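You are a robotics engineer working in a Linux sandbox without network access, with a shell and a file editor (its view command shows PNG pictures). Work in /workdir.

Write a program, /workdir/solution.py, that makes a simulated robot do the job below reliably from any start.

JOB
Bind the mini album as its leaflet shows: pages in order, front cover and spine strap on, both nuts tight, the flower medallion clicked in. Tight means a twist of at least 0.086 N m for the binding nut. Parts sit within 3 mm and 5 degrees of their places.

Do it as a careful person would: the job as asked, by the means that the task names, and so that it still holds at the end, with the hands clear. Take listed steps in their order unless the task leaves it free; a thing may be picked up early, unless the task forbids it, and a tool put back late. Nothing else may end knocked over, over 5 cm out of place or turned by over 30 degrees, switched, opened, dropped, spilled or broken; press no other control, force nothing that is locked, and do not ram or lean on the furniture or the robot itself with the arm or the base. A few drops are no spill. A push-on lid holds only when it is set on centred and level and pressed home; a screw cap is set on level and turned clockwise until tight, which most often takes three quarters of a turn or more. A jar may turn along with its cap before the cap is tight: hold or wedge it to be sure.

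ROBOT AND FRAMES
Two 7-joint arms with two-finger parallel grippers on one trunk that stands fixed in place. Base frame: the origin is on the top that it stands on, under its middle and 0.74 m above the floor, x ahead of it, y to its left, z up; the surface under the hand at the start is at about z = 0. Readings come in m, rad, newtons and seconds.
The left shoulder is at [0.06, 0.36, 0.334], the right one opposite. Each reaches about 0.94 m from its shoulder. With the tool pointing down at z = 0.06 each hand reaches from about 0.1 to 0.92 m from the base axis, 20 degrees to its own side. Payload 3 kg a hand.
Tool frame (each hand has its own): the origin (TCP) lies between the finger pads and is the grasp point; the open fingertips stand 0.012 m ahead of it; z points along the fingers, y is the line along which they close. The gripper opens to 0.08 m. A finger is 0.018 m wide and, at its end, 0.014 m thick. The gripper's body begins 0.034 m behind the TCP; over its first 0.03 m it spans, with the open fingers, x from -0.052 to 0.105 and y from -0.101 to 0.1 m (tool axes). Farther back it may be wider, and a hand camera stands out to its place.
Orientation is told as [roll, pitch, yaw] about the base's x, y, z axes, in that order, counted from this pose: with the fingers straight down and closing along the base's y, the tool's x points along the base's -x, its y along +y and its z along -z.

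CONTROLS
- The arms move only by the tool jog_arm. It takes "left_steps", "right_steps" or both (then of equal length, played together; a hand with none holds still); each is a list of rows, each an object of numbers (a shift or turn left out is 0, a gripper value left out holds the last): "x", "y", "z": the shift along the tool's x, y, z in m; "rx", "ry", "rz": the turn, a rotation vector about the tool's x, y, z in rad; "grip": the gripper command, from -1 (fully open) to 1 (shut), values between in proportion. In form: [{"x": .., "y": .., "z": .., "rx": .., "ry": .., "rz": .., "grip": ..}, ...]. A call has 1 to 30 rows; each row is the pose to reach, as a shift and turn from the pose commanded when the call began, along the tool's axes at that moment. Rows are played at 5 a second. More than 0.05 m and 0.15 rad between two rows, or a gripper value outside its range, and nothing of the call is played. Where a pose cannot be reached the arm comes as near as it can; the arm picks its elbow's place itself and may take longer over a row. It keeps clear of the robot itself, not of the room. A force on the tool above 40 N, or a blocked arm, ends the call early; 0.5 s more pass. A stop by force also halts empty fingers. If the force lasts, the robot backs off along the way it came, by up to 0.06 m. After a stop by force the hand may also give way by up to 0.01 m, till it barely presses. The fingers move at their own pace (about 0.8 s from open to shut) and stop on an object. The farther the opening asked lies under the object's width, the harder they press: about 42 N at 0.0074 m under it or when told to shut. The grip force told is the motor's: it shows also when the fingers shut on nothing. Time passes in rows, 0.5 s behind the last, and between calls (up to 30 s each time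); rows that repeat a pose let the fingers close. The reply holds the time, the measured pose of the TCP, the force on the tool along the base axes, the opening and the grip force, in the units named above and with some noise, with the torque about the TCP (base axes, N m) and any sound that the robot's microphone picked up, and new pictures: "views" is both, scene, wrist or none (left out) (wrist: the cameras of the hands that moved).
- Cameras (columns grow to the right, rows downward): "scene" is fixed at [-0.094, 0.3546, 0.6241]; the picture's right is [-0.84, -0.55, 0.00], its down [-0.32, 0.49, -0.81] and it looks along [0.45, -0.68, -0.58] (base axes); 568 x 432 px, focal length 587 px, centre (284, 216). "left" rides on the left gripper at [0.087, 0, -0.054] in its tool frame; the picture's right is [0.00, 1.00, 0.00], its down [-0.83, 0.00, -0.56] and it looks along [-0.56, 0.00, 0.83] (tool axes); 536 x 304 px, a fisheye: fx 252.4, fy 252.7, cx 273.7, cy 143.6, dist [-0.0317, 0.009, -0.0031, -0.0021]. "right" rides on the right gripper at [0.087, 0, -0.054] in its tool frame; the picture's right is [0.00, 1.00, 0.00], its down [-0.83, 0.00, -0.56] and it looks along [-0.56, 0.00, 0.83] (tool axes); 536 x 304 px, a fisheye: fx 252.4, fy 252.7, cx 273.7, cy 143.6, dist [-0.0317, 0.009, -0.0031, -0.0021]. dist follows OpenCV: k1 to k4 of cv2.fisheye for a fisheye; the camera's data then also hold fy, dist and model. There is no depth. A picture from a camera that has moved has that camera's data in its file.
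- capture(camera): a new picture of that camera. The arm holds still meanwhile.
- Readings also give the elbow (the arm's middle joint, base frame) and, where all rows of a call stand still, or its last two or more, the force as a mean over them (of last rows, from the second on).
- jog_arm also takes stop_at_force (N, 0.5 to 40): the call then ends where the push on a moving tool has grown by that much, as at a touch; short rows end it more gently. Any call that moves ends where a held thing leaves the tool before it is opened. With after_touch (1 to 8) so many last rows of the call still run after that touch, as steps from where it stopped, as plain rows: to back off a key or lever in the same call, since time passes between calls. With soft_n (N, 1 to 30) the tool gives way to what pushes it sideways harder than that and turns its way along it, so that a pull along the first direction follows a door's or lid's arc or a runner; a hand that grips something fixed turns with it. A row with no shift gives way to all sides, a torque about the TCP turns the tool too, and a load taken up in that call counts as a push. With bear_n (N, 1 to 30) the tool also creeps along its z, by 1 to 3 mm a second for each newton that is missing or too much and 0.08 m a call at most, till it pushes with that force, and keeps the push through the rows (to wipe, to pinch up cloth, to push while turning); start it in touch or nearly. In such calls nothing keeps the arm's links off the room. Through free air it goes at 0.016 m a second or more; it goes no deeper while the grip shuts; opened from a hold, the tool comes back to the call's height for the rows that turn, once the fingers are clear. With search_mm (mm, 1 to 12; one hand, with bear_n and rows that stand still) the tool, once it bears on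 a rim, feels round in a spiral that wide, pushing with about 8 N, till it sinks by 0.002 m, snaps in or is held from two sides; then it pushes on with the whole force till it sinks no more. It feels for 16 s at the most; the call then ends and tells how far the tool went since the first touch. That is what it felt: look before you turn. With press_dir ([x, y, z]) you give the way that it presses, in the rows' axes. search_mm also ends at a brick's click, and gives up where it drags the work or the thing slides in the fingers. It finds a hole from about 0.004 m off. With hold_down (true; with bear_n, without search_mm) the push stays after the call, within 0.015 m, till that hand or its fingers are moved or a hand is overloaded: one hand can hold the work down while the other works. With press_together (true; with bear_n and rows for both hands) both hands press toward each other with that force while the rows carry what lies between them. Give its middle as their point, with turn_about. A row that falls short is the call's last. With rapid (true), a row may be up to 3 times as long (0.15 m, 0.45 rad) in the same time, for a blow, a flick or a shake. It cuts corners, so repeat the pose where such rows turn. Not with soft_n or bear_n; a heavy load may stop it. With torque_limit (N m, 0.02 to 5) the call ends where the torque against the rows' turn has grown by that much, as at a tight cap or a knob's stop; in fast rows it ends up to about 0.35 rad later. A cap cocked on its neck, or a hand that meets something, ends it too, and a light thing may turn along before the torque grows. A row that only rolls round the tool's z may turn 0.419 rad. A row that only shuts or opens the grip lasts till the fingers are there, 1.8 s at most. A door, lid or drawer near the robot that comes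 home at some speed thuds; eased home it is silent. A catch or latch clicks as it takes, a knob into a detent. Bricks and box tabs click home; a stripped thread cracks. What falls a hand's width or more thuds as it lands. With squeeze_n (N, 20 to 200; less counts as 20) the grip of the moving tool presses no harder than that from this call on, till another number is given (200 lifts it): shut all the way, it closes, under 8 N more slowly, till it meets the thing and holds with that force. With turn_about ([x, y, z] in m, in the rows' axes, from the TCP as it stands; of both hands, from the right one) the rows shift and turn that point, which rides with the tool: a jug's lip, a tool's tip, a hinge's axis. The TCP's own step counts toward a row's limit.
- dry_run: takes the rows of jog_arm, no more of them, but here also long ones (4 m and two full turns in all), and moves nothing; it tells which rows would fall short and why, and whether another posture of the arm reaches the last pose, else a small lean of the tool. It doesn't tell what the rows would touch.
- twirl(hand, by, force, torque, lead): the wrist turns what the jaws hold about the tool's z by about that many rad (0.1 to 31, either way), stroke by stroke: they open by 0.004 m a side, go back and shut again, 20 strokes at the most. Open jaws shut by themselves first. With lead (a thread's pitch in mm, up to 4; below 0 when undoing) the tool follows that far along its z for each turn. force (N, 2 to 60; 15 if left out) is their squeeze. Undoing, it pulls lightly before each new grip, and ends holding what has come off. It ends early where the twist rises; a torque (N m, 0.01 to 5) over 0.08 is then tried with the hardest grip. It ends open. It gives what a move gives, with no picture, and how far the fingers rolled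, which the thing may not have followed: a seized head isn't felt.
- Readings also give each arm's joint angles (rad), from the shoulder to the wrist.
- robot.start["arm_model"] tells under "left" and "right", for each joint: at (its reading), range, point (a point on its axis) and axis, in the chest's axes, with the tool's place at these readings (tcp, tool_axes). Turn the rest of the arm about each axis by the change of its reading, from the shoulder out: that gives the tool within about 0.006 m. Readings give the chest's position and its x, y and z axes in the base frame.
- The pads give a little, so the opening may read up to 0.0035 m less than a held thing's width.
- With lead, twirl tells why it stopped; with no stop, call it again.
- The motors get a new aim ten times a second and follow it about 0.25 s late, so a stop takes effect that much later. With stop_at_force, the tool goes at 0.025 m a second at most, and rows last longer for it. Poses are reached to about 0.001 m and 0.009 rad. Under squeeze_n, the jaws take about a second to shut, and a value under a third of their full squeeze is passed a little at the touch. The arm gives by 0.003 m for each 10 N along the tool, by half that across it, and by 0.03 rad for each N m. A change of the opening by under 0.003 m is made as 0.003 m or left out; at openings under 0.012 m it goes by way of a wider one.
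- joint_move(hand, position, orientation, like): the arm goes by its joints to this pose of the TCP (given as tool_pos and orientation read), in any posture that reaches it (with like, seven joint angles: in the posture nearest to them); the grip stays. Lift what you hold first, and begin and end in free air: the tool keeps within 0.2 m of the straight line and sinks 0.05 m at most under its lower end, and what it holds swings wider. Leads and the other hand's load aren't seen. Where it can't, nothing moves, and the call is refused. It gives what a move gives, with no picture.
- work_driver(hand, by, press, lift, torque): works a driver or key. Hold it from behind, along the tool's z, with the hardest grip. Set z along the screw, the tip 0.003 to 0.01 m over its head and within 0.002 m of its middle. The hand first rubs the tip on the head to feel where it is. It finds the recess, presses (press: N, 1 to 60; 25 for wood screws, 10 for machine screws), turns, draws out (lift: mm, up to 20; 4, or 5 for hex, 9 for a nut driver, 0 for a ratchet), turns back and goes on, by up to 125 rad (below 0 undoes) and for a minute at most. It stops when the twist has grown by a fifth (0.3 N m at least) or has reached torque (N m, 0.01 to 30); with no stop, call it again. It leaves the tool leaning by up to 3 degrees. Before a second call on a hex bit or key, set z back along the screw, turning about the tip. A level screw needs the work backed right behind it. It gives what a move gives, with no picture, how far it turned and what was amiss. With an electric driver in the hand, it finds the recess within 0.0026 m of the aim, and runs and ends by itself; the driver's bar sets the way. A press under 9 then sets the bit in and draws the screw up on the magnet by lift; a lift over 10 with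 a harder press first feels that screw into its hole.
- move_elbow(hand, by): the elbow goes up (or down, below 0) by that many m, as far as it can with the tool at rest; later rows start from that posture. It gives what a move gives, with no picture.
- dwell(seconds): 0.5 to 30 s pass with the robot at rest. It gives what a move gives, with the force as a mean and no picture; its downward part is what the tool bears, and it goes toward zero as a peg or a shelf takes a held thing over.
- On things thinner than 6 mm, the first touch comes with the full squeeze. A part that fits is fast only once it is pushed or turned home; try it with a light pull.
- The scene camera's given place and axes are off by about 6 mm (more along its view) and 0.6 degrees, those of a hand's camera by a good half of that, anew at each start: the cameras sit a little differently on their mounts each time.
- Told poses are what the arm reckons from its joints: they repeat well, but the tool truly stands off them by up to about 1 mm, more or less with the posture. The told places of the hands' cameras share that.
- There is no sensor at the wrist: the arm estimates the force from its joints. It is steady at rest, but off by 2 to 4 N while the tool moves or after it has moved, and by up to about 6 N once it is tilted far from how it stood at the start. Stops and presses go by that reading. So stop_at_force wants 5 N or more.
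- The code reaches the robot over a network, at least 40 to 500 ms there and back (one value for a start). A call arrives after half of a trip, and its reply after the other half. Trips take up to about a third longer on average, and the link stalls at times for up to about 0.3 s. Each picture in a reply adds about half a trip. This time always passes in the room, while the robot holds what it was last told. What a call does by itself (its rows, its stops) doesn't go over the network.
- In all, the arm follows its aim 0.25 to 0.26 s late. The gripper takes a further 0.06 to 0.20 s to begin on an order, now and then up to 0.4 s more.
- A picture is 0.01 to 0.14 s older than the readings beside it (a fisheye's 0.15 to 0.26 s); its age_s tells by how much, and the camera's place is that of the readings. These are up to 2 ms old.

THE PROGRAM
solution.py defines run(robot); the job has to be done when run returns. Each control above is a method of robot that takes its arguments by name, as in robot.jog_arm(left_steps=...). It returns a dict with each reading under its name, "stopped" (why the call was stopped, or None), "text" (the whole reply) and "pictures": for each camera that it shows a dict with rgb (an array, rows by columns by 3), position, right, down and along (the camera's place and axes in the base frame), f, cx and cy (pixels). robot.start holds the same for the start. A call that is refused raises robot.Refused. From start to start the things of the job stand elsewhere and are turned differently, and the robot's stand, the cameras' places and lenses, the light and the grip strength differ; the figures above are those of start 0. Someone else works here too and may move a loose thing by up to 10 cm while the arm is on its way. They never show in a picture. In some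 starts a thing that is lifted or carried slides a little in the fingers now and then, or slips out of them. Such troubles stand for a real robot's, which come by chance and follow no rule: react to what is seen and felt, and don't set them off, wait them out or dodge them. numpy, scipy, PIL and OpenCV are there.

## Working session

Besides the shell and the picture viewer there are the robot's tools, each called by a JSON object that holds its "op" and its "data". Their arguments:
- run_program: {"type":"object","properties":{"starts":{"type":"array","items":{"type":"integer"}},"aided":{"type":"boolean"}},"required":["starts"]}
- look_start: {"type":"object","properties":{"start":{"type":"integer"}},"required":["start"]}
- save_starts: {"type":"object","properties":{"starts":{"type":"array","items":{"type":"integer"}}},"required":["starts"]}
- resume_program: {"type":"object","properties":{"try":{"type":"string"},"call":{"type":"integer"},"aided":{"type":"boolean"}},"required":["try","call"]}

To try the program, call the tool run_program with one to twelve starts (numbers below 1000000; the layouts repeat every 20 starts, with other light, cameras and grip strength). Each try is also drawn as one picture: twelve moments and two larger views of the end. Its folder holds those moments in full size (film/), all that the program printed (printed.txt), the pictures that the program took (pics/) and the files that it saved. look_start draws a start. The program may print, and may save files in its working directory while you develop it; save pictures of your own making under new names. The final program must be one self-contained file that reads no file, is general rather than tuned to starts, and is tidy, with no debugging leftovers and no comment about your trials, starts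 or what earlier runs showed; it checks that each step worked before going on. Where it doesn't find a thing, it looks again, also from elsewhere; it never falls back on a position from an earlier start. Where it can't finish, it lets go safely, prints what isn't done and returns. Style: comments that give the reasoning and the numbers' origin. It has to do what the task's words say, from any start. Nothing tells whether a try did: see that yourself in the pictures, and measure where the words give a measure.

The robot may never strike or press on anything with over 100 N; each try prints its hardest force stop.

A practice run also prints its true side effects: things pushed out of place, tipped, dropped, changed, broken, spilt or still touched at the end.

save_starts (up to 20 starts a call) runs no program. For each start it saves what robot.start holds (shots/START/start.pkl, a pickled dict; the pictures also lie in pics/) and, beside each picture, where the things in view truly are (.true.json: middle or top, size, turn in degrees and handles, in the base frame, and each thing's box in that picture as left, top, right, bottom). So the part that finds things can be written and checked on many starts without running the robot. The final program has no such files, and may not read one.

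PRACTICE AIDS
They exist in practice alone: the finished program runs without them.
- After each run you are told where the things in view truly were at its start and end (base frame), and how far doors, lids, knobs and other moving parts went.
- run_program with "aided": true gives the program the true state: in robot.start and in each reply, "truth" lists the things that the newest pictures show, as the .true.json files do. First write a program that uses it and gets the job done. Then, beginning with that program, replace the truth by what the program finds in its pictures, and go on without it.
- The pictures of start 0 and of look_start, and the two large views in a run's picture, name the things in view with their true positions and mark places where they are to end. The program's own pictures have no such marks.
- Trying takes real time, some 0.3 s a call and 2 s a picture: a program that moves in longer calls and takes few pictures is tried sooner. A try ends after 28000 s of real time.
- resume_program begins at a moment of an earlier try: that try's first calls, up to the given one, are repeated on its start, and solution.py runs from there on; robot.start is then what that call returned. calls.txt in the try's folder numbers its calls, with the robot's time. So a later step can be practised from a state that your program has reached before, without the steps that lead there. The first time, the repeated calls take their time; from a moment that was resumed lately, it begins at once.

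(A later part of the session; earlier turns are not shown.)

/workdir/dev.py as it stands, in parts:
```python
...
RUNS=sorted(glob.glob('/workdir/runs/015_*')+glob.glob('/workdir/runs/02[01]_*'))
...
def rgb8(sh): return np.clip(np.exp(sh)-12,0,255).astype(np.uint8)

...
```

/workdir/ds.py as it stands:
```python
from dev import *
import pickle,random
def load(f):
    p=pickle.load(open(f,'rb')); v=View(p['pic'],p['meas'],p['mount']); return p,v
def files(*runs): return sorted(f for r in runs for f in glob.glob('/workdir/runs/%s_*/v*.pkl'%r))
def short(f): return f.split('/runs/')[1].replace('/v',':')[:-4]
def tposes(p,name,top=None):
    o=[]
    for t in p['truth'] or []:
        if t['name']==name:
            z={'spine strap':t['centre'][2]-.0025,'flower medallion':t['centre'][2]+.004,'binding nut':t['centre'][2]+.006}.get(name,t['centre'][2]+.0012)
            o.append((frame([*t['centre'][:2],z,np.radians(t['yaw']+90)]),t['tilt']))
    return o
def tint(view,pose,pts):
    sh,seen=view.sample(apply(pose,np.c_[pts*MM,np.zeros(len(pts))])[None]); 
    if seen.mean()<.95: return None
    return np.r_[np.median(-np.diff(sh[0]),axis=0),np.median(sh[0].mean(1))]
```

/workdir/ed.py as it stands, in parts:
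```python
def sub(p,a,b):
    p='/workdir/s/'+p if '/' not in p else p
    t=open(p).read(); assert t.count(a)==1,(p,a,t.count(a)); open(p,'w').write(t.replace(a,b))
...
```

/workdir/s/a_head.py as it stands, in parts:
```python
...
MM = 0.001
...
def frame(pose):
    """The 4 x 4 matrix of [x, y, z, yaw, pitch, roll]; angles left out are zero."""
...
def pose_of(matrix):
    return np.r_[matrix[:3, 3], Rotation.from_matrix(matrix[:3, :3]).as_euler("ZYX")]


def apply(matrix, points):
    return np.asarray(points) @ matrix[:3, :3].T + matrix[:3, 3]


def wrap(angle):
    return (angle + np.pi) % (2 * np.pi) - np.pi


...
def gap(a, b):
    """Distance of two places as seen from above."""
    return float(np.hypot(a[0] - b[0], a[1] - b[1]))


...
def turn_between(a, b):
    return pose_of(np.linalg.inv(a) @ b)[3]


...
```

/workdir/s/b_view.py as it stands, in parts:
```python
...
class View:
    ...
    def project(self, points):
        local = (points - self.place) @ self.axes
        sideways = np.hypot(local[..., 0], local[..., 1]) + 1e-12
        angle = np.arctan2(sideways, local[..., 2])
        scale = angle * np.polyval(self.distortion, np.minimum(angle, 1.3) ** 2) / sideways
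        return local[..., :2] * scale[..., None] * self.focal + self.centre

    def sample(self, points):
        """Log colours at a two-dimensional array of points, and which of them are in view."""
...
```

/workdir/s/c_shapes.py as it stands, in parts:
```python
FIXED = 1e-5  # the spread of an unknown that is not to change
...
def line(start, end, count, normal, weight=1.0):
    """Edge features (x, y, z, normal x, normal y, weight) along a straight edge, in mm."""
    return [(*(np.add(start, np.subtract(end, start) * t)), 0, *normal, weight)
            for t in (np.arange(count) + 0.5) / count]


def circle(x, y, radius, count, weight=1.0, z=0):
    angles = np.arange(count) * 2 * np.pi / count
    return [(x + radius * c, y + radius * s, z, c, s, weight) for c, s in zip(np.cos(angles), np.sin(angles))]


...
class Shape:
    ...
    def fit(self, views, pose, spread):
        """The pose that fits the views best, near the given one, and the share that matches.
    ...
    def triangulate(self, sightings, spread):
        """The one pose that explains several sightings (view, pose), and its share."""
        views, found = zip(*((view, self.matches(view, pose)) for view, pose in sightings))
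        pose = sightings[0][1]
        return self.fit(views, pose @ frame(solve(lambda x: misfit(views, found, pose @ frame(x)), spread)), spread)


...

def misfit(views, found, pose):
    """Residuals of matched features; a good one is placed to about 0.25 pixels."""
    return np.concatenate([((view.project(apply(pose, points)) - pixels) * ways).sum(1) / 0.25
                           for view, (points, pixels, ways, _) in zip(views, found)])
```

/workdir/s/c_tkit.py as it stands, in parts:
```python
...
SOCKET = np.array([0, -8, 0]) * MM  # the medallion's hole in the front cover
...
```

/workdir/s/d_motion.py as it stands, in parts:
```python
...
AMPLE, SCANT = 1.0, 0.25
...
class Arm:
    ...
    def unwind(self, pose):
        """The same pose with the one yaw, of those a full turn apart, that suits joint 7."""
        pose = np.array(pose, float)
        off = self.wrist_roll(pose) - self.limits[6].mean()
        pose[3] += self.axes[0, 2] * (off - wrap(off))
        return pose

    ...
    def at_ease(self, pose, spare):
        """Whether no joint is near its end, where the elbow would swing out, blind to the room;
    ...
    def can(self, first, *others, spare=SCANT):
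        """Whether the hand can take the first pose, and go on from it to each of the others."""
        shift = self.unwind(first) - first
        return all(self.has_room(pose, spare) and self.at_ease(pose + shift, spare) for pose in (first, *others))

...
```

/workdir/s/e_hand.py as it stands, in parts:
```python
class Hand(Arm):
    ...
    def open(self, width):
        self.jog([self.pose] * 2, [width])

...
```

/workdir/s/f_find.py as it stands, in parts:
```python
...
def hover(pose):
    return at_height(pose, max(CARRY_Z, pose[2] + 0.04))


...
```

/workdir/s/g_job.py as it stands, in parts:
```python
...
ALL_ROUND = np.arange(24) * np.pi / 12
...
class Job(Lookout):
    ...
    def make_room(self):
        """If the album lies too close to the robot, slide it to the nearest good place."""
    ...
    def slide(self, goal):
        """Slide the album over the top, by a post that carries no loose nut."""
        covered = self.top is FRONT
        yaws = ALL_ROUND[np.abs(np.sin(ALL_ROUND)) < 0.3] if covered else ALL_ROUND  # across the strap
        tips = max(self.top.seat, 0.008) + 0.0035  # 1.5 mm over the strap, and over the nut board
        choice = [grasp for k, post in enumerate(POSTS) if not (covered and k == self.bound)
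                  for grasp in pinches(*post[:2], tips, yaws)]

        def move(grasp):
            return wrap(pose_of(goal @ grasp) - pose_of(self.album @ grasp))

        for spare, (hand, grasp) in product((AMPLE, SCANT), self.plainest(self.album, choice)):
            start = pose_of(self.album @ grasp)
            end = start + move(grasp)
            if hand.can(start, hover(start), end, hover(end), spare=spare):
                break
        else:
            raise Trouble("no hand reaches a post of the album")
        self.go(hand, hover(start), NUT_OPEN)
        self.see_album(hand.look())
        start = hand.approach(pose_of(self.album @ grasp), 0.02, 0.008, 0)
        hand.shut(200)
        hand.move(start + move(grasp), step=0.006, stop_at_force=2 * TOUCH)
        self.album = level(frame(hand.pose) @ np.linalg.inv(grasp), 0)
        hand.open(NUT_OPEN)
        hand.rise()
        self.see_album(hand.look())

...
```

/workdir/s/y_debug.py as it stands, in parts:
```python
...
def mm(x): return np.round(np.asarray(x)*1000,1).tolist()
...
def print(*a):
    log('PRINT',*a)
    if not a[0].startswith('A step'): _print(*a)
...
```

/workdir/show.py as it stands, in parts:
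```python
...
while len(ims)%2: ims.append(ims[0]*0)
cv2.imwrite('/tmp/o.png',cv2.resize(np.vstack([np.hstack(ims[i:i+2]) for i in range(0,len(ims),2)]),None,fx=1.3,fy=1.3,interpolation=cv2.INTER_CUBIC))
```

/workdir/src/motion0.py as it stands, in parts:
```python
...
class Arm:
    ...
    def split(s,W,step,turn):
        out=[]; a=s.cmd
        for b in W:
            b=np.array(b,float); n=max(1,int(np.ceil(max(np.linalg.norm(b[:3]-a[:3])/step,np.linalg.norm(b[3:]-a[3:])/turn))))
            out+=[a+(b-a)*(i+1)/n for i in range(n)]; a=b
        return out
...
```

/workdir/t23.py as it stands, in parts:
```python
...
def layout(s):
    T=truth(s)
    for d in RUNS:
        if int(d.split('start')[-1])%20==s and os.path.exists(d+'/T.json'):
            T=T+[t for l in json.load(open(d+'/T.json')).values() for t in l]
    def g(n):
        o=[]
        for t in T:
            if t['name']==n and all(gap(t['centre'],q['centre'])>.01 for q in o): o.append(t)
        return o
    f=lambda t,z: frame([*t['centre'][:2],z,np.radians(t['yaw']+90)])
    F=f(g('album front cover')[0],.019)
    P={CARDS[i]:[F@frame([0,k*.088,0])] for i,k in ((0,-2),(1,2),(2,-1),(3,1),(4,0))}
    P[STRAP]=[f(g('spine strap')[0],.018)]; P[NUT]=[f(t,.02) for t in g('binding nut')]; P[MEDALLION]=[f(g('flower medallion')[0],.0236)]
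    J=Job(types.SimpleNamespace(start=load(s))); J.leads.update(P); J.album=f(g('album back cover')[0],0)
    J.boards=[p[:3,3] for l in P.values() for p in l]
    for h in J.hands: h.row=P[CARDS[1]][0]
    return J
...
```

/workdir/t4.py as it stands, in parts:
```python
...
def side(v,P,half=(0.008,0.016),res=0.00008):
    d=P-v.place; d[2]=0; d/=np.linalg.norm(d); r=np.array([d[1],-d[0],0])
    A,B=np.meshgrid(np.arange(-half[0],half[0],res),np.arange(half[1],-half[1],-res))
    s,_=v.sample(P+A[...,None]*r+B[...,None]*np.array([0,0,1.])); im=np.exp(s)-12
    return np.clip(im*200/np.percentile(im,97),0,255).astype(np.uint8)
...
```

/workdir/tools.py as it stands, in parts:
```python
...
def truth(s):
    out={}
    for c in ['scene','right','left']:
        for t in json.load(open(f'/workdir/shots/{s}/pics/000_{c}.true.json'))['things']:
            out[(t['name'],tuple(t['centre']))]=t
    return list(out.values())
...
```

```bash
cd /workdir && cat > t50.py <<'E'
from t23 import *
J=layout(9)
import itertools
for h in J.hands: h.row=None
def ok(h,p): return h.at_ease(h.unwind(p),SCANT)
for pitch,z in ((0.75,.026),(1.1,.03),(1.3,.045),(-.5,.02)):
  for h in J.hands:
    print(h.side,pitch)
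    for x in (.2,.25,.3,.35,.4):
        print('  x',x,' '.join('%2d'%sum(ok(h,np.r_[x,y,z,yaw,pitch,0]) and ok(h,np.r_[x,y,.08,yaw,0,0]) for yaw in ALL_ROUND) for y in np.arange(-.35,.21,.05)))
E
python t50.py
```

```text
left 0.75
  x 0.2 11 13 18 17 17 17 16 16 16  0  0  0
  x 0.25 11 12 16 17 17 16 16 17 16 16  0  0
  x 0.3 10 11 14 17 16 17 17 16 16 17 16  0
  x 0.35  7 10 12 18 17 17 16 16 17 16 16 16
  x 0.4  7 10 12 15 17 17 16 17 17 16 17 16
right 0.75
  x 0.2  0  0  0  0  0  0 16 16 16 17 17 17
  x 0.25  0  0  0  0  0 16 16 17 16 16 17 17
  x 0.3  0  0  0  0 16 17 16 16 17 17 16 17
  x 0.35  0  0 16 16 16 16 17 16 17 17 17 18
  x 0.4 16 16 17 16 17 16 17 17 16 17 17 15
left 1.1
  x 0.2  6  8 10 14 17 16 16 16 16  0  0  0
  x 0.25  6  8 10 12 16 16 16 17 17 16  0  0
  x 0.3  5  7  8 10 16 17 17 16 16 17 17  0
  x 0.35  5  6  7 10 14 16 16 16 17 16 16 17
  x 0.4  4  6  8 10 11 14 16 17 16 16 17 16
right 1.1
  x 0.2  0  0  0  0  0  0 16 16 16 16 17 14
  x 0.25  0  0  0  0  0 16 17 17 16 16 16 12
  x 0.3  0  0  0  0 17 17 16 16 17 17 16 10
  x 0.35  0  0 16 17 16 16 17 16 16 16 14 10
  x 0.4 17 16 17 16 17 16 16 17 16 14 11 10
left 1.3
  x 0.2  6  8 10 12 17 17 17 17 17  0  0  0
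  x 0.25  6  7  8 10 13 16 16 17 17 17  0  0
  x 0.3  5  6  8 10 12 17 17 17 16 17 17  0
  x 0.35  4  4  6  9 12 13 16 16 17 17 16 17
  x 0.4  2  5  6  8  9 11 14 17 17 16 17 17
right 1.3
  x 0.2  0  0  0  0  0  0 17 17 17 17 17 12
  x 0.25  0  0  0  0  0 17 17 17 16 16 13 10
  x 0.3  0  0  0  0 17 17 16 17 17 17 12 10
  x 0.35  0  0 17 17 16 17 17 16 16 13 12  9
  x 0.4 17 17 17 17 17 16 17 17 14 11  9  8
left -0.5
  x 0.2 14 17 16 14 13 12 11 10 10  0  0  0
  x 0.25 14 18 16 14 12 13 11 11 11 10  0  0
  x 0.3 13 14 16 13 13 13 11 11 10 10 10  0
  x 0.35 13 14 17 16 14 13 12 11 11 11 10 10
  x 0.4 12 13 14 17 15 13 13 12 11 10 11 10
right -0.5
  x 0.2  0  0  0  0  0  0 10 10 11 12 13 14
  x 0.25  0  0  0  0  0 10 11 11 11 13 12 14
  x 0.3  0  0  0  0 10 10 10 11 11 13 13 13
  x 0.35  0  0 10 10 10 11 11 11 12 13 14 16
  x 0.4 10 10 10 10 11 10 11 12 13 13 15 17
```

```bash
cd /workdir && cat > t51.py <<'E'
from t23 import *
ims=[]
for s in range(20):
    J=layout(s); im=np.full((330,300,3),90,np.uint8)
    P=lambda p:(int(120-p[1]*330),int(250-p[0]*330))
    def rect(f,a,b,c): cv2.polylines(im,[np.array([P(apply(f,[i*a,j*b,0])) for i,j in ((1,1),(1,-1),(-1,-1),(-1,1))])],True,c,1)
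    T=truth(s)
    for d in RUNS:
        if int(d.split('start')[-1])%20==s and os.path.exists(d+'/T.json'): T=T+[t for l in json.load(open(d+'/T.json')).values() for t in l]
    done=[]
    for t in T:
        if any(n==t['name'] and gap(c,t['centre'])<.01 for n,c in done): continue
        done.append((t['name'],t['centre']))
        col=(0,255,255) if 'album' in t['name'] or t['name'] in('spine strap','binding nut','flower medallion') else (0,200,0) if t['name'] in ('nut board','page board','trim board') else (0,0,255)
        rect(frame([*t['centre'],np.radians(t['yaw'])]),t['size'][0]/2,t['size'][1]/2,col)
    for b in ((0,0),J.left.base,J.right.base): cv2.circle(im,P(b),int(.08*330) if b[1] else 10,(255,255,255))
    cv2.putText(im,str(s),(3,12),0,.5,(255,255,255)); ims.append(im[:270])
cv2.imwrite('/tmp/o.png',np.vstack([np.hstack(ims[i:i+5]) for i in range(0,20,5)]))
print(T[0], J.left.base)
E
python t51.py
```

```text
{'name': 'album back cover', 'centre': [0.159, -0.081, 0.012], 'size': [0.058, 0.1, 0.024], 'yaw': -80.0, 'tilt': 0, 'foot_top_z': [0.0, 0.024]} [0.06 0.36]
```

View /tmp/o.png

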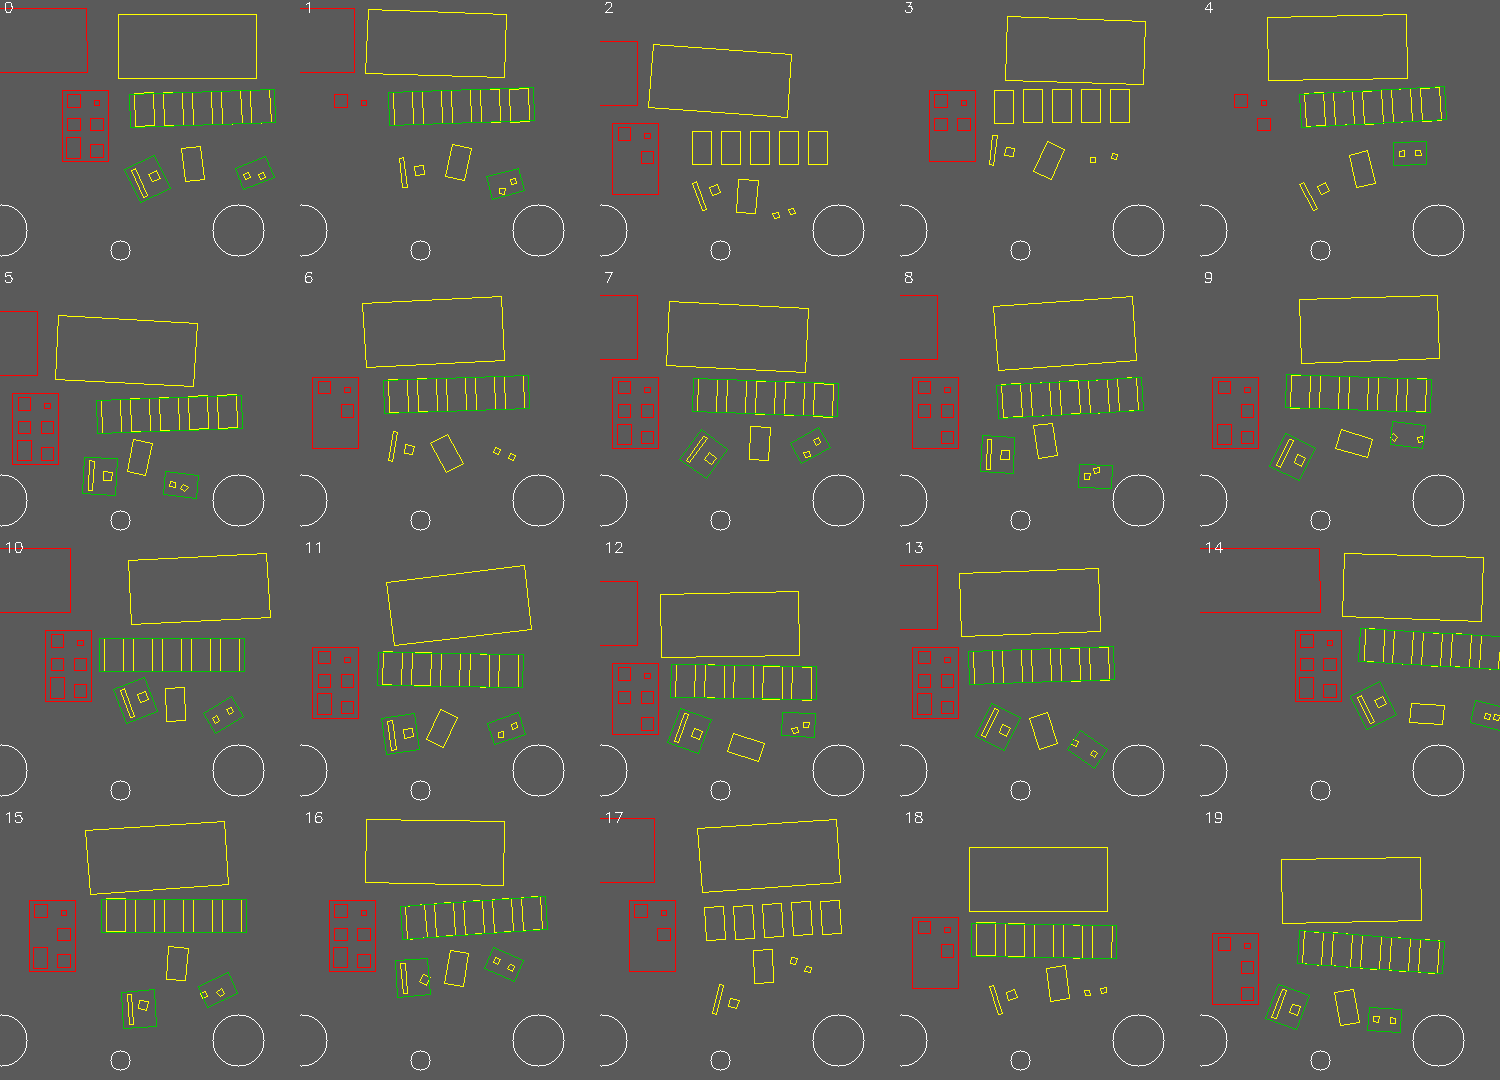

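```bash
cd /workdir
cat > t52.py <<'E'
from t23 import *
AL={}
for s in range(20):
    J=layout(s); J.slide=lambda g: setattr(J,'album',g); J.make_room(); o='L%2d'%s; AL[s]=J.album
    for lo,hi in ((-.4,.9),(-.25,1.05),(-.4,.7)):
        n=[]
        for h in J.hands:
            c=''
            for yaw in (np.pi/2+np.array([-.45,-.22,0,.22,.45])).tolist()+(-np.pi/2+np.array([-.45,-.22,0,.22,.45])).tolist():
                a=pose_of(J.album@frame([0,-.008,.0153+.0156,yaw,lo])); b=a.copy(); b[4]=hi; b[2]=max(.0153+.016,.022+.042*np.sin(hi)-.034*np.cos(hi))
                c+='x' if h.can(a,b,hover(a),hover(b)) else '.'
            n.append(c)
        o+='  '+'|'.join(n)
    c=''
    for h in J.hands:
        for yaw in (0,np.pi):
            for r in (.75,-.75):
                a=pose_of(J.album@frame([0,-.008,.066,yaw,0,r])); c+='x' if h.can(a,np.r_[a[:4],0,0]) else '.'
    print(o,c)
pickle.dump(AL,open('/tmp/AL.pkl','wb'))
E
python t52.py
```

```text
L 0  .x........|.......xxx  ..........|.......xxx  ..xxx.....|.......xxx .xx.....
L 1  ...xx.....|.........x  ...xx.....|........xx  ...xx.....|.........x ...xx..x
L 2  ..........|..........  ..........|..........  ..........|.......... ........
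L 3  .........x|..........  .........x|x.x.x.....  .........x|.......... .x...xx.
L 4  .......xx.|..xxx.....  .......xxx|..xxx.....  .......xx.|..xxx..... x..x....
L 5  ..........|..........  ..........|..........  .........x|.......... .....xx.
L 6  ......x...|..xxx.....  ......xxxx|.xxxx.....  ......x...|..xxx..... x..xxxx.
L 7  ........xx|....x.....  ........xx|...xx.....  ........xx|....x..... ........
L 8  ........x.|...xx.....  .......xxx|..xxx.....  ........x.|...xx..... x..x.xx.
L 9  ..xxx.....|xxxxx.....  ..xxxxxx..|xxxxx.....  .xxxx.....|xxxx...... ..xxxxx.
L10  .......xxx|...xx.....  .......xxx|...xx.....  ........xx|...xx..... ........
L11  ..........|..........  ..........|..........  ..........|.......... .x...xx.
L12  ......xxxx|.....xxxxx  x.....xxxx|.....xxxxx  ......xxxx|.....xxxxx xx......
L13  ..........|........xx  ...xx.....|........xx  ..x.......|........xx .xx.x..x
L14  ..........|..........  ...xx.....|..........  ..........|.......... .x......
L15  .......xxx|...xx.....  .......x..|..xxx.....  .......xxx|...xx..... x..x....
L16  ........xx|....x.....  ........xx|.x.xx.....  ........xx|....x..... .....xx.
L17  .......xxx|...xx.....  .......xxx|x.xxx.....  .......xxx|...xx..... x..xxxx.
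L18  ........x.|...xx.....  ........xx|...xx.....  .......xx.|...xx..... ........
L19  ..........|....x.....  .........x|....x.....  ..........|....x..... ........
```

```bash
cd /workdir && cat > t53.py <<'E'
from ds import *
import sys
ims=[];seen={}
for f in files('048'):
    p,v=load(f)
    if p['meas'][2]>.13 or p['load']: continue
    for t in p['truth'] or []:
        if (t['name']=='binding nut' and 60<t['tilt']<120 or t['name'] in('flower medallion','spine strap') and t['tilt']>60) and gap(t['centre'],p['meas'])<.08:
            key=(f.split('/')[-2],round(t['centre'][0],2),round(t['centre'][1],2))
            if seen.get(key,0)>=(3 if 'nut' in t['name'] else 1): continue
            u=v.project(np.array(t['centre']))
            if not(20<u[0]<516 and 20<u[1]<230): continue
            seen[key]=seen.get(key,0)+1
            h=.06 if 'strap' in t['name'] else .025
            xs=np.linspace(-h,h,180); pts=np.dstack([*np.meshgrid(xs,xs,indexing='ij'),np.zeros((180,180))])+t['centre']
            sh,sn=v.sample(pts); im=rgb8(sh+.4)[...,::-1].copy(); y=sh[...,1]-sh[...,2]; r=sh[...,0]-sh[...,1]
            m=np.clip((y-.22)/.25,0,1)*(r>-.05)*(y>r+.1)
            a=np.radians(t['yaw']); cv2.line(im,(90,90),(int(90+80*np.sin(a)),int(90+80*np.cos(a))),(255,255,255))
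            cv2.putText(im,short(f)[9:]+' %d'%t['tilt'],(3,12),0,.42,(255,255,255),1)
            ims.append(np.vstack([im,np.dstack([m*255]*3).astype(np.uint8)])); print(short(f),t['name'],t['foot_top_z'],t['size'],t['tilt'])
ims=ims[:32]
while len(ims)%8: ims.append(ims[0]*0)
cv2.imwrite('/tmp/o.png',np.vstack([np.hstack(ims[i:i+8]) for i in range(0,len(ims),8)]))
E
python t53.py
```

```text
048_start200:017 binding nut [0.0, 0.022] [0.016, 0.016, 0.012] 90
048_start200:018 binding nut [0.0, 0.022] [0.016, 0.016, 0.012] 90
048_start200:019 binding nut [0.0, 0.022] [0.016, 0.016, 0.012] 90
048_start200:043 flower medallion [0.0, 0.013] [0.026, 0.026, 0.013] 180
048_start201:088 spine strap [0.0, 0.009] [0.013, 0.09, 0.009] 180
048_start203:037 binding nut [-0.003, 0.019] [0.016, 0.016, 0.012] 90
048_start203:038 binding nut [-0.003, 0.019] [0.016, 0.016, 0.012] 90
048_start203:051 binding nut [-0.003, 0.019] [0.016, 0.016, 0.012] 90
048_start203:099 spine strap [0.006, 0.019] [0.013, 0.09, 0.009] 177
048_start204:055 flower medallion [0.0, 0.013] [0.026, 0.026, 0.013] 180
048_start204:089 flower medallion [0.0, 0.013] [0.026, 0.026, 0.013] 180
048_start206:027 binding nut [0.0, 0.022] [0.016, 0.016, 0.012] 90
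048_start206:028 binding nut [0.0, 0.022] [0.016, 0.016, 0.012] 90
048_start206:029 binding nut [0.0, 0.022] [0.016, 0.016, 0.012] 90
048_start206:061 flower medallion [0.003, 0.016] [0.026, 0.026, 0.013] 180
048_start206:092 spine strap [0.001, 0.016] [0.013, 0.09, 0.009] 110
048_start211:059 flower medallion [-0.002, 0.015] [0.026, 0.026, 0.013] 174
048_start211:091 spine strap [-0.001, 0.011] [0.013, 0.09, 0.009] 178
048_start213:016 binding nut [-0.003, 0.019] [0.016, 0.016, 0.012] 90
048_start213:017 binding nut [-0.003, 0.019] [0.016, 0.016, 0.012] 90
048_start213:018 binding nut [-0.003, 0.019] [0.016, 0.016, 0.012] 90
048_start213:089 binding nut [-0.004, 0.019] [0.016, 0.016, 0.012] 90
048_start213:090 binding nut [-0.004, 0.019] [0.016, 0.016, 0.012] 90
048_start213:091 binding nut [-0.004, 0.019] [0.016, 0.016, 0.012] 90
048_start216:044 flower medallion [0.0, 0.013] [0.026, 0.026, 0.013] 180
048_start216:069 flower medallion [0.0, 0.013] [0.026, 0.026, 0.013] 180
048_start216:097 spine strap [-0.001, 0.012] [0.013, 0.09, 0.009] 177
048_start219:018 binding nut [-0.003, 0.019] [0.016, 0.016, 0.012] 90
048_start219:019 binding nut [-0.003, 0.019] [0.016, 0.016, 0.012] 90
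048_start219:020 binding nut [-0.003, 0.019] [0.016, 0.016, 0.012] 90
048_start219:070 spine strap [-0.002, 0.013] [0.013, 0.09, 0.009] 110
```

View /tmp/o.png

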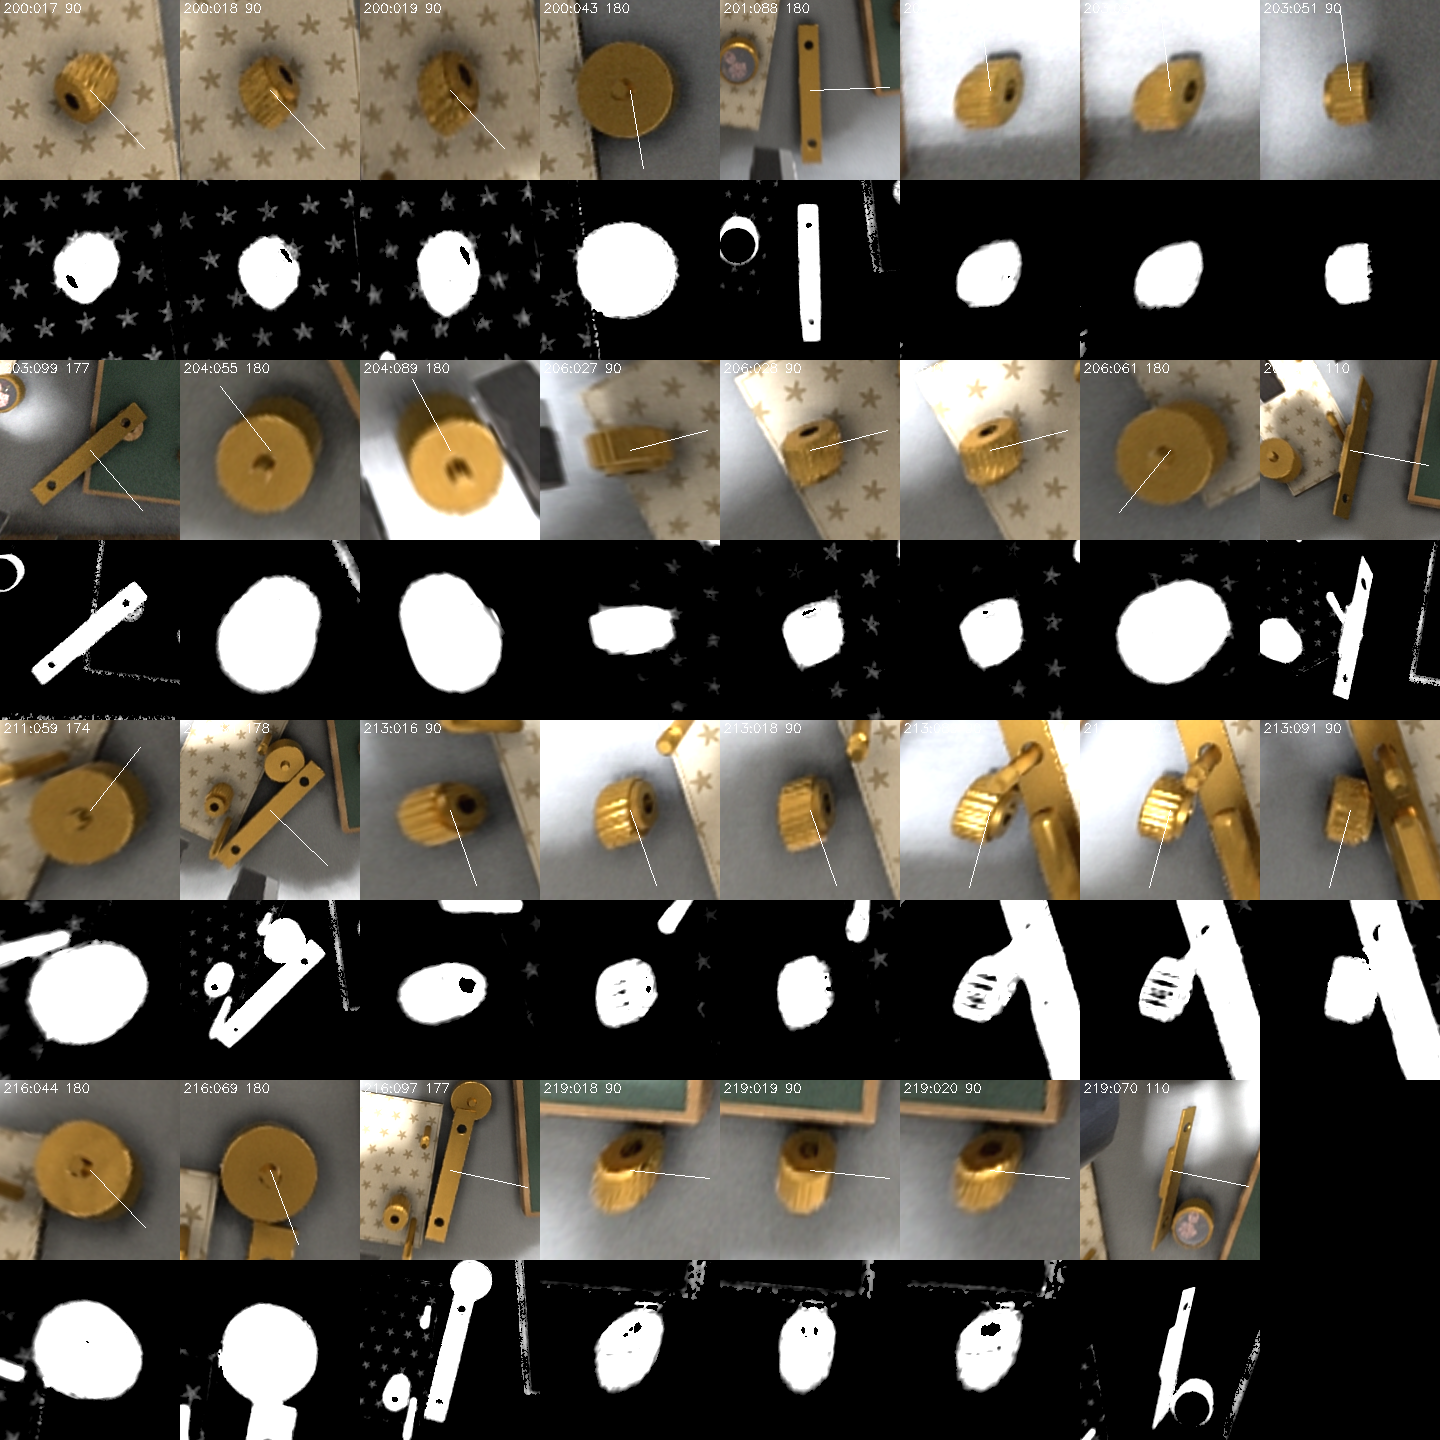

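```bash
cd /workdir && cp -r s s_old7 && cat > t54.py <<'E'
from ds import *
import sys,itertools
def brassy(sh):
    red,yellow=np.moveaxis(-np.diff(sh),-1,0)
    return np.clip(np.minimum(yellow-.2,yellow-red-.05)/.25,0,1)
class Solid(Shape):
    def __init__(self,corners): super().__init__([],[]); self.corners=np.array(corners,float)*MM
    def matches(self,view,pose,reach=1.5*MM):
        eye=apply(np.linalg.inv(pose),view.place)
        flat=(eye+(self.corners-eye)*eye[2]/(eye[2]-self.corners[:,2:]))[:,:2]
        hull=cv2.convexHull((flat/MM).astype(np.float32),returnPoints=False)[:,0]; hull=np.r_[hull,hull[0]]
        sides=np.diff(flat[hull],axis=0); lengths=np.linalg.norm(sides,axis=1); arc=np.r_[0,np.cumsum(lengths)]
        at=(np.arange(32)+.5)/32*arc[-1]
        normals=(sides[:,::-1]*[1,-1]/lengths[:,None])[np.searchsorted(arc,at)-1]
        self.edges=np.c_[np.transpose([np.interp(at,arc,c) for c in self.corners[hull].T]),normals,np.full(32,.3)]
        return super().matches(view,pose,reach)
class Solid2(Solid):
    def find_edges(self,view,pose,reach):
        normals=np.c_[self.edges[:,3:5],np.zeros(len(self.edges))]
        steps=np.linspace(-1,1,41)*(reach+1.5*MM)
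        sh,seen=view.sample(apply(pose,self.edges[:,None,:3]+normals[:,None]*steps[:,None]))
        m=brassy(sh); inside=np.cumsum(m-.5,axis=1); best=inside.argmax(1)
        return self.edges[:,:3]+normals*steps[best,None],seen.all(1)&(best>3)&(best<37)
def lathe(*rings): return np.array([(r*np.cos(a),r*np.sin(a),z) for r,z in rings for a in ALL_ROUND])
CY={'binding nut':lathe((6.8,-6),(8,-4),(8,4),(6.8,6))[:,::-1],'flower medallion':lathe((13,-4.15),(13,4.15)),'spine strap':[(x,y,z) for x in(-45,45) for y in (-5,5) for z in (0,3)]}
if __name__=='__main__':
  G={}
  for f in files('048'):
    p,v=load(f)
    if p['meas'][2]>.13 or p['load']: continue
    for t in p['truth'] or []:
        if (t['name']=='binding nut' and 60<t['tilt']<120 or t['name'] in('flower medallion','spine strap') and t['tilt']>60) and gap(t['centre'],p['meas'])<.08:
            u=v.project(np.array(t['centre']))
            if 20<u[0]<516 and 20<u[1]<230: G.setdefault((f.split('/')[-2],t['name'],round(t['centre'][0],2),round(t['centre'][1],2)),[]).append((f,v,t))
  rng=np.random.default_rng(0)
  for k,l in G.items():
    for (f,v,t),(f2,v2,t2) in list(zip(l,l[1:]))[:3]:
        if np.linalg.norm(v.place-v2.place)<.03: continue
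        o=short(f)+' '+k[1][:7]+' %d'%t['tilt']; T=frame([*t['centre'],np.radians(t['yaw']+90)])
        for C in (Solid,Solid2):
            S=C(CY[k[1]]); nut='nut' in k[1]; ss=[]
            for w in (v,v2):
                g=T@frame(np.r_[rng.normal(0,.0015,2),0])
                gs=[frame([*g[:3,3],y]) for y in np.arange(4)*np.pi/4] if nut else [g]
                r=max((S.fit([w],g,[.005,.005,FIXED,.5 if nut else .1 if 'strap' in k[1] else FIXED,FIXED,FIXED]) for g in gs),key=lambda r:r[1]); ss.append((w,r[0])); o+=' (%.2f %3d)'%(r[1],np.degrees(wrap(2*turn_between(T,r[0]))/2))
            P,sh=S.triangulate(ss,[.01,.01,.01,.5,FIXED,FIXED]); d=pose_of(np.linalg.inv(T)@P)
            o+=' %s yaw %3d sh %.2f |'%(np.round(d[:3]*1e3,1),np.degrees(wrap(2*d[3])/2),sh)
        print(o)
E
python t54.py
```

```text
048_start200:017 binding 90 (0.91   0) (0.84  85) [0.  0.4 0.5] yaw -52 sh 0.66 | (0.84   4) (0.72   0) [-0.3  0.6  0.1] yaw  -7 sh 0.31 |
048_start200:018 binding 90 (0.75  -4) (0.75  65) [ 6.8  8.  15.3] yaw -53 sh 0.69 | (0.69  -7) (0.75 -10) [-1.3 -1.  -2.1] yaw  -7 sh 0.66 |
048_start200:019 binding 90 (0.88  -2) (0.84   9) [-1.2 -0.3 -0.9] yaw -12 sh 0.69 | (0.75 -12) (0.88   5) [-0.4  0.2 -0.4] yaw  -9 sh 0.78 |
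048_start200:043 flower  180 (0.62   0) (0.91   0) [-0.6  0.4  0.9] yaw   2 sh 0.50 | (0.69   0) (0.66   0) [-0.1  0.1  0.3] yaw   1 sh 0.59 |
048_start200:045 flower  180 (0.88   0) (0.94   0) [ 0.8  0.4 -0.5] yaw   0 sh 0.84 | (0.75   0) (0.75   0) [ 0.5 -0.1 -0.6] yaw  -1 sh 0.75 |
048_start201:090 spine s 180 (0.47   0) (0.59   0) [5.7 2.3 5.8] yaw   0 sh 0.31 | (0.12   0) (0.25   1) [2.3 2.2 6.9] yaw   0 sh 0.44 |
048_start203:038 binding 90 (0.91  -4) (0.81  76) [-1.8 -2.2  6.5] yaw -58 sh 0.62 | (0.41 -82) (0.47 -83) [-1.3  0.4  0.9] yaw -71 sh 0.28 |
048_start203:051 binding 90 (0.91  86) (0.94  -7) [-2.2 -1.3  2.8] yaw -70 sh 0.44 | (0.41 -79) (0.53 -76) [-1.3  0.1  1. ] yaw -70 sh 0.31 |
048_start203:099 spine s 177 (0.62   0) (0.72   0) [4.5 1.6 4.7] yaw   0 sh 0.62 | (0.44  -1) (0.34   1) [-0.4  1.7  4. ] yaw   1 sh 0.25 |
048_start203:100 spine s 177 (0.81   0) (0.50  -1) [ 1.4 -1.3  4.5] yaw   0 sh 0.56 | (0.38   1) (0.53   2) [-1.2  1.5  1.6] yaw   2 sh 0.38 |
048_start203:101 spine s 177 (0.44   0) (0.81   0) [-0.3 -1.2  6.4] yaw   0 sh 0.50 | (0.34   0) (0.50   1) [-3.5  2.1 -4.7] yaw   0 sh 0.28 |
048_start204:055 flower  180 (0.81   0) (0.75   0) [ 0.1  0.6 -0.2] yaw   0 sh 0.81 | (0.75   0) (0.75   0) [ 0.9  1.1 -1. ] yaw   8 sh 0.78 |
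048_start204:057 flower  180 (0.75   0) (0.84   0) [ 1.2  1.5 -1.4] yaw  14 sh 0.88 | (0.72   0) (0.28   0) [ 1.2  1.4 -1.6] yaw  24 sh 0.47 |
048_start204:058 flower  180 (0.81   0) (0.84   0) [ 0.3  0.9 -0.6] yaw  18 sh 0.91 | (0.28   0) (0.59   0) [ 0.4  0.9 -1. ] yaw -26 sh 0.44 |
048_start206:027 binding 90 (0.78  -3) (0.91 -79) [-0.2 -1.4  0.6] yaw -86 sh 0.50 | (0.66 -11) (0.62   7) [-0.6 -0.8 -0.7] yaw  -7 sh 0.59 |
048_start206:029 binding 90 (0.75   9) (0.78   3) [-0.8 -0.  -1.1] yaw   4 sh 0.75 | (0.62  13) (0.66  10) [-1.9  0.6 -2.8] yaw   8 sh 0.69 |
048_start206:061 flower  180 (0.88   0) (0.69   0) [ 0.7 -0.1 -0.9] yaw  -1 sh 0.88 | (0.75   0) (0.69   0) [ 1.   0.2 -0.9] yaw   5 sh 0.78 |
048_start206:063 flower  180 (0.66   0) (0.41   0) [ 0.4  1.2 -0.8] yaw -23 sh 0.59 | (0.47   0) (0.66   0) [ 0.9  0.2 -1. ] yaw -23 sh 0.56 |
048_start206:092 spine s 110 (0.88   0) (0.59   0) [-0.8 -2.4 -2.6] yaw   0 sh 0.69 | (0.47   0) (0.41   0) [ 0.2 -2.1 -3. ] yaw   0 sh 0.44 |
048_start206:094 spine s 110 (0.84   0) (0.56   0) [-3.9 -0.2 -2.2] yaw   0 sh 0.56 | (0.50   0) (0.00   0) [-0.6  1.8  4.3] yaw   0 sh 0.38 |
048_start211:059 flower  174 (0.94   0) (0.75   0) [-0.3  0.2 -0.4] yaw   4 sh 0.84 | (0.81   0) (0.47   0) [-0.3  0.2  0. ] yaw -23 sh 0.41 |
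048_start211:060 flower  174 (0.75   0) (0.53   0) [-0.5  0.1 -0.6] yaw   2 sh 0.75 | (0.50   0) (0.59   0) [-0.5  0.2 -0.4] yaw  -6 sh 0.53 |
048_start211:061 flower  174 (0.66   0) (0.75   0) [-0.9  0.6 -0.9] yaw  16 sh 0.72 | (0.62   0) (0.56   0) [-0.5  0.8 -0.9] yaw   4 sh 0.53 |
048_start211:091 spine s 178 (0.34   0) (0.34   0) [0.2 0.4 3.8] yaw  -1 sh 0.56 | (0.47  -1) (0.47  -2) [ 0.6 -1.   2.3] yaw  -1 sh 0.28 |
048_start211:092 spine s 178 (0.84  -1) (0.34  -1) [-0.1  0.5  4. ] yaw  -1 sh 0.53 | (0.47  -2) (0.22   1) [ 0.8 -1.9  1.2] yaw  -2 sh 0.34 |
048_start211:093 spine s 178 (0.16  -1) (0.72   0) [0.2 1.  5.8] yaw   0 sh 0.59 | (0.50  -1) (0.47   0) [-0.7 -2.   1.6] yaw   0 sh 0.44 |
048_start213:016 binding 90 (0.91  10) (0.78 -51) [-1.6 -0.2 -0.4] yaw  -5 sh 0.81 | (0.81 -77) (0.59 -89) [-1.9 -0.1 -0.8] yaw -79 sh 0.56 |
048_start213:018 binding 90 (0.81  -8) (0.69  89) [-2.4 -0.3 -1.8] yaw -33 sh 0.56 | (0.53 -16) (0.66 -88) [-2.7 -1.  -2.1] yaw -45 sh 0.31 |
048_start213:090 binding 90 (0.78 -13) (0.75  18) [-0.3 -1.1 -2.9] yaw  17 sh 0.66 | (0.50 -13) (0.44   0) [ 0.1  0.2 -0.4] yaw   0 sh 0.44 |
048_start213:091 binding 90 (0.72   6) (0.78  -7) [-0.5 -0.6 -1.4] yaw  -1 sh 0.72 | (0.53   7) (0.53  -4) [ 0.2  0.1 -0.6] yaw  -1 sh 0.41 |
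048_start216:044 flower  180 (0.81   0) (0.94   0) [-0.4 -0.5 -0.6] yaw  16 sh 0.81 | (0.84   0) (0.72   0) [-0.5 -0.5  0.1] yaw   0 sh 0.62 |
048_start216:045 flower  180 (0.94   0) (0.91   0) [-0.4 -0.8 -1. ] yaw  12 sh 0.91 | (0.66   0) (0.44   0) [-0.5 -0.7 -0.5] yaw  -2 sh 0.69 |
048_start216:046 flower  180 (0.91   0) (0.41   0) [-0.5 -0.7 -0.9] yaw -23 sh 0.91 | (0.47   0) (0.53   0) [-1.1 -1.2 -1.4] yaw  -2 sh 0.59 |
048_start216:097 spine s 177 (0.66   0) (0.31   0) [2.6 1.7 6.8] yaw   0 sh 0.38 | (0.25   2) (0.38  -1) [7.  2.3 6.8] yaw  -1 sh 0.06 |
048_start216:098 spine s 177 (0.12  -1) (0.50   0) [-0.9  2.   7.2] yaw   0 sh 0.53 | (0.38   0) (0.47  -1) [6.7 2.3 7. ] yaw  -1 sh 0.03 |
048_start216:099 spine s 177 (0.59   0) (0.50   0) [-4.8  0.2 -4.1] yaw   0 sh 0.56 | (0.44   0) (0.41   1) [0.9 1.5 1.1] yaw   0 sh 0.34 |
048_start219:018 binding 90 (0.78  84) (0.72 -84) [-0.4  0.8 -1.1] yaw  86 sh 0.78 | (0.59  78) (0.66  62) [-1.3  1.2 -2.3] yaw  72 sh 0.41 |
048_start219:019 binding 90 (0.88  70) (0.75 -10) [ 0.1  1.1 -1.4] yaw  -2 sh 0.69 | (0.66 -79) (0.62  79) [-1.1  1.2 -2.4] yaw -80 sh 0.38 |
048_start219:020 binding 90 (0.84 -86) (0.88  76) [0.6 0.7 0.1] yaw  80 sh 0.75 | (0.53  80) (0.72 -78) [-0.5  0.7 -1.6] yaw -83 sh 0.41 |
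048_start219:072 spine s 110 (0.62   0) (0.69  -1) [ -3.4  -0.9 -10.9] yaw   0 sh 0.69 | (0.56   0) (0.25   0) [-2.4 -0.6 -7.2] yaw   0 sh 0.31 |
048_start219:073 spine s 110 (0.81   0) (0.47   1) [-1.4 -1.7 -4.8] yaw   0 sh 0.56 | (0.28   0) (0.53   0) [-2.6 -0.6 -7.4] yaw   0 sh 0.25 |
```

```bash
cd /workdir && cat ed.py && cat > /tmp/e1.py <<'E'
from ed import *
sub('c_shapes','''def misfit(views, found, pose):''','''class Solid(Shape):
    """A part that has fallen over, measured by its outline; `corners` span its body, in mm."""

    def __init__(self, corners):
        super().__init__([], [])
        self.corners = np.array(corners, float) * MM

    def matches(self, view, pose, reach=1.5 * MM):
        # The outline is that of the shadow which a lamp in the camera's place would cast.
        eye = apply(np.linalg.inv(pose), view.place)
        shadow = (eye + (self.corners - eye) * eye[2] / (eye[2] - self.corners[:, 2:]))[:, :2]
        hull = cv2.convexHull(np.float32(shadow / MM), returnPoints=False)[:, 0]
        hull = np.r_[hull, hull[0]]
        sides = np.diff(shadow[hull], axis=0)
        arc = np.r_[0, np.cumsum(np.hypot(*sides.T))]
        marks = (np.arange(32) + 0.5) / 32 * arc[-1]
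        points = np.transpose([np.interp(marks, arc, values) for values in self.corners[hull].T])
        normals = (sides[:, ::-1] * [1, -1] / np.diff(arc)[:, None])[np.searchsorted(arc, marks) - 1]
        self.edges = np.c_[points, normals, np.full(32, 0.3)]
        return super().matches(view, pose, reach)


class Barrel(Solid):
    """A nut on its side. Its outline is nearly round, but the dark mouth of its bore tells its x."""

    def fit(self, views, pose, spread):
        pose, share = super().fit(views, pose, spread)
        turns = [frame([0, 0, 0, yaw]) for yaw in np.arange(0, 2 * np.pi, 0.1)]
        mouths = np.array([apply(pose @ turn, np.array(circle(5.3, 0, 0.8, 6))[:, :3] * MM) for turn in turns])
        shades = [view.sample(mouths)[0].mean((1, 2)) for view in views]
        return pose @ turns[np.min([shade - np.median(shade) for shade in shades], axis=0).argmin()], share


def misfit(views, found, pose):''')
E
python /tmp/e1.py; cat > t54.py <<'E'
from ds import *
def lathe(*rings): return np.array([(r*np.cos(a),r*np.sin(a),z) for r,z in rings for a in ALL_ROUND])
S=Barrel(lathe((6.8,-6),(8,-4),(8,4),(6.8,6))[:,::-1])
G={}
for f in files('048'):
    p,v=load(f)
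    if p['meas'][2]>.13 or p['load']: continue
    for t in p['truth'] or []:
        if (t['name']=='binding nut' and 60<t['tilt']<120) and gap(t['centre'],p['meas'])<.08:
            u=v.project(np.array(t['centre']))
            if 20<u[0]<516 and 20<u[1]<230: G.setdefault((f.split('/')[-2],t['name'],round(t['centre'][0],2),round(t['centre'][1],2)),[]).append((f,v,t))
rng=np.random.default_rng(0)
for k,l in G.items():
    for (f,v,t),(f2,v2,t2) in list(zip(l,l[1:]))[:5]:
        if np.linalg.norm(v.place-v2.place)<.03: continue
        o=short(f); T=frame([*t['centre'],np.radians(t['yaw']+90)]); ss=[]
        for w in (v,v2):
                g=T@frame(np.r_[rng.normal(0,.0015,2),0,rng.uniform(0,3)])
                r=S.fit([w],g,[.005,.005,FIXED,FIXED,FIXED,FIXED]); ss.append((w,r[0])); o+=' (%.2f %3d)'%(r[1],np.degrees(wrap(2*turn_between(T,r[0]))/2))
        P,sh=S.triangulate(ss,[.01,.01,.01,FIXED,FIXED,FIXED])
        for _ in range(2):
            d=pose_of(np.linalg.inv(T)@P); o+=' %s yaw %3d sh %.2f |'%(np.round(d[:3]*1e3,1),np.degrees(wrap(2*d[3])/2),sh); P,sh=S.fit([v,v2],P,[.002]*3+[FIXED]*3)
        print(o)
E
python t54.py
```

```text
def sub(p,a,b):
    p='/workdir/s/'+p if '/' not in p else p
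    t=open(p).read(); assert t.count(a)==1,(p,a,t.count(a)); open(p,'w').write(t.replace(a,b))
def between(p,a,b,new):
    """replace from the start of a up to (not including) b"""
    p='/workdir/s/'+p; t=open(p).read(); assert t.count(a)==1,(p,a,t.count(a)); i=t.index(a); j=t.index(b,i+1) if b else len(t); open(p,'w').write(t[:i]+new+t[j:])Traceback (most recent call last):
  File "/tmp/e1.py", line 2, in <module>
    sub('c_shapes','''def misfit(views, found, pose):''','''class Solid(Shape):
    ~~~^^^^^^^^^^^^^^^^^^^^^^^^^^^^^^^^^^^^^^^^^^^^^^^^^^^^^^^^^^^^^^^^^^^^^^^^
        """A part that has fallen over, measured by its outline; `corners` span its body, in mm."""
        ^^^^^^^^^^^^^^^^^^^^^^^^^^^^^^^^^^^^^^^^^^^^^^^^^^^^^^^^^^^^^^^^^^^^^^^^^^^^^^^^^^^^^^^^^^^
    ...<30 lines>...
    
    
    def misfit(views, found, pose):''')
    ^^^^^^^^^^^^^^^^^^^^^^^^^^^^^^^^^^^
  File "/workdir/ed.py", line 3, in sub
    t=open(p).read(); assert t.count(a)==1,(p,a,t.count(a)); open(p,'w').write(t.replace(a,b))
      ~~~~^^^
FileNotFoundError: [Errno 2] No such file or directory: '/workdir/s/c_shapes'
Traceback (most recent call last):
  File "/workdir/t54.py", line 3, in <module>
    S=Barrel(lathe((6.8,-6),(8,-4),(8,4),(6.8,6))[:,::-1])
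      ^^^^^^
NameError: name 'Barrel' is not defined
```

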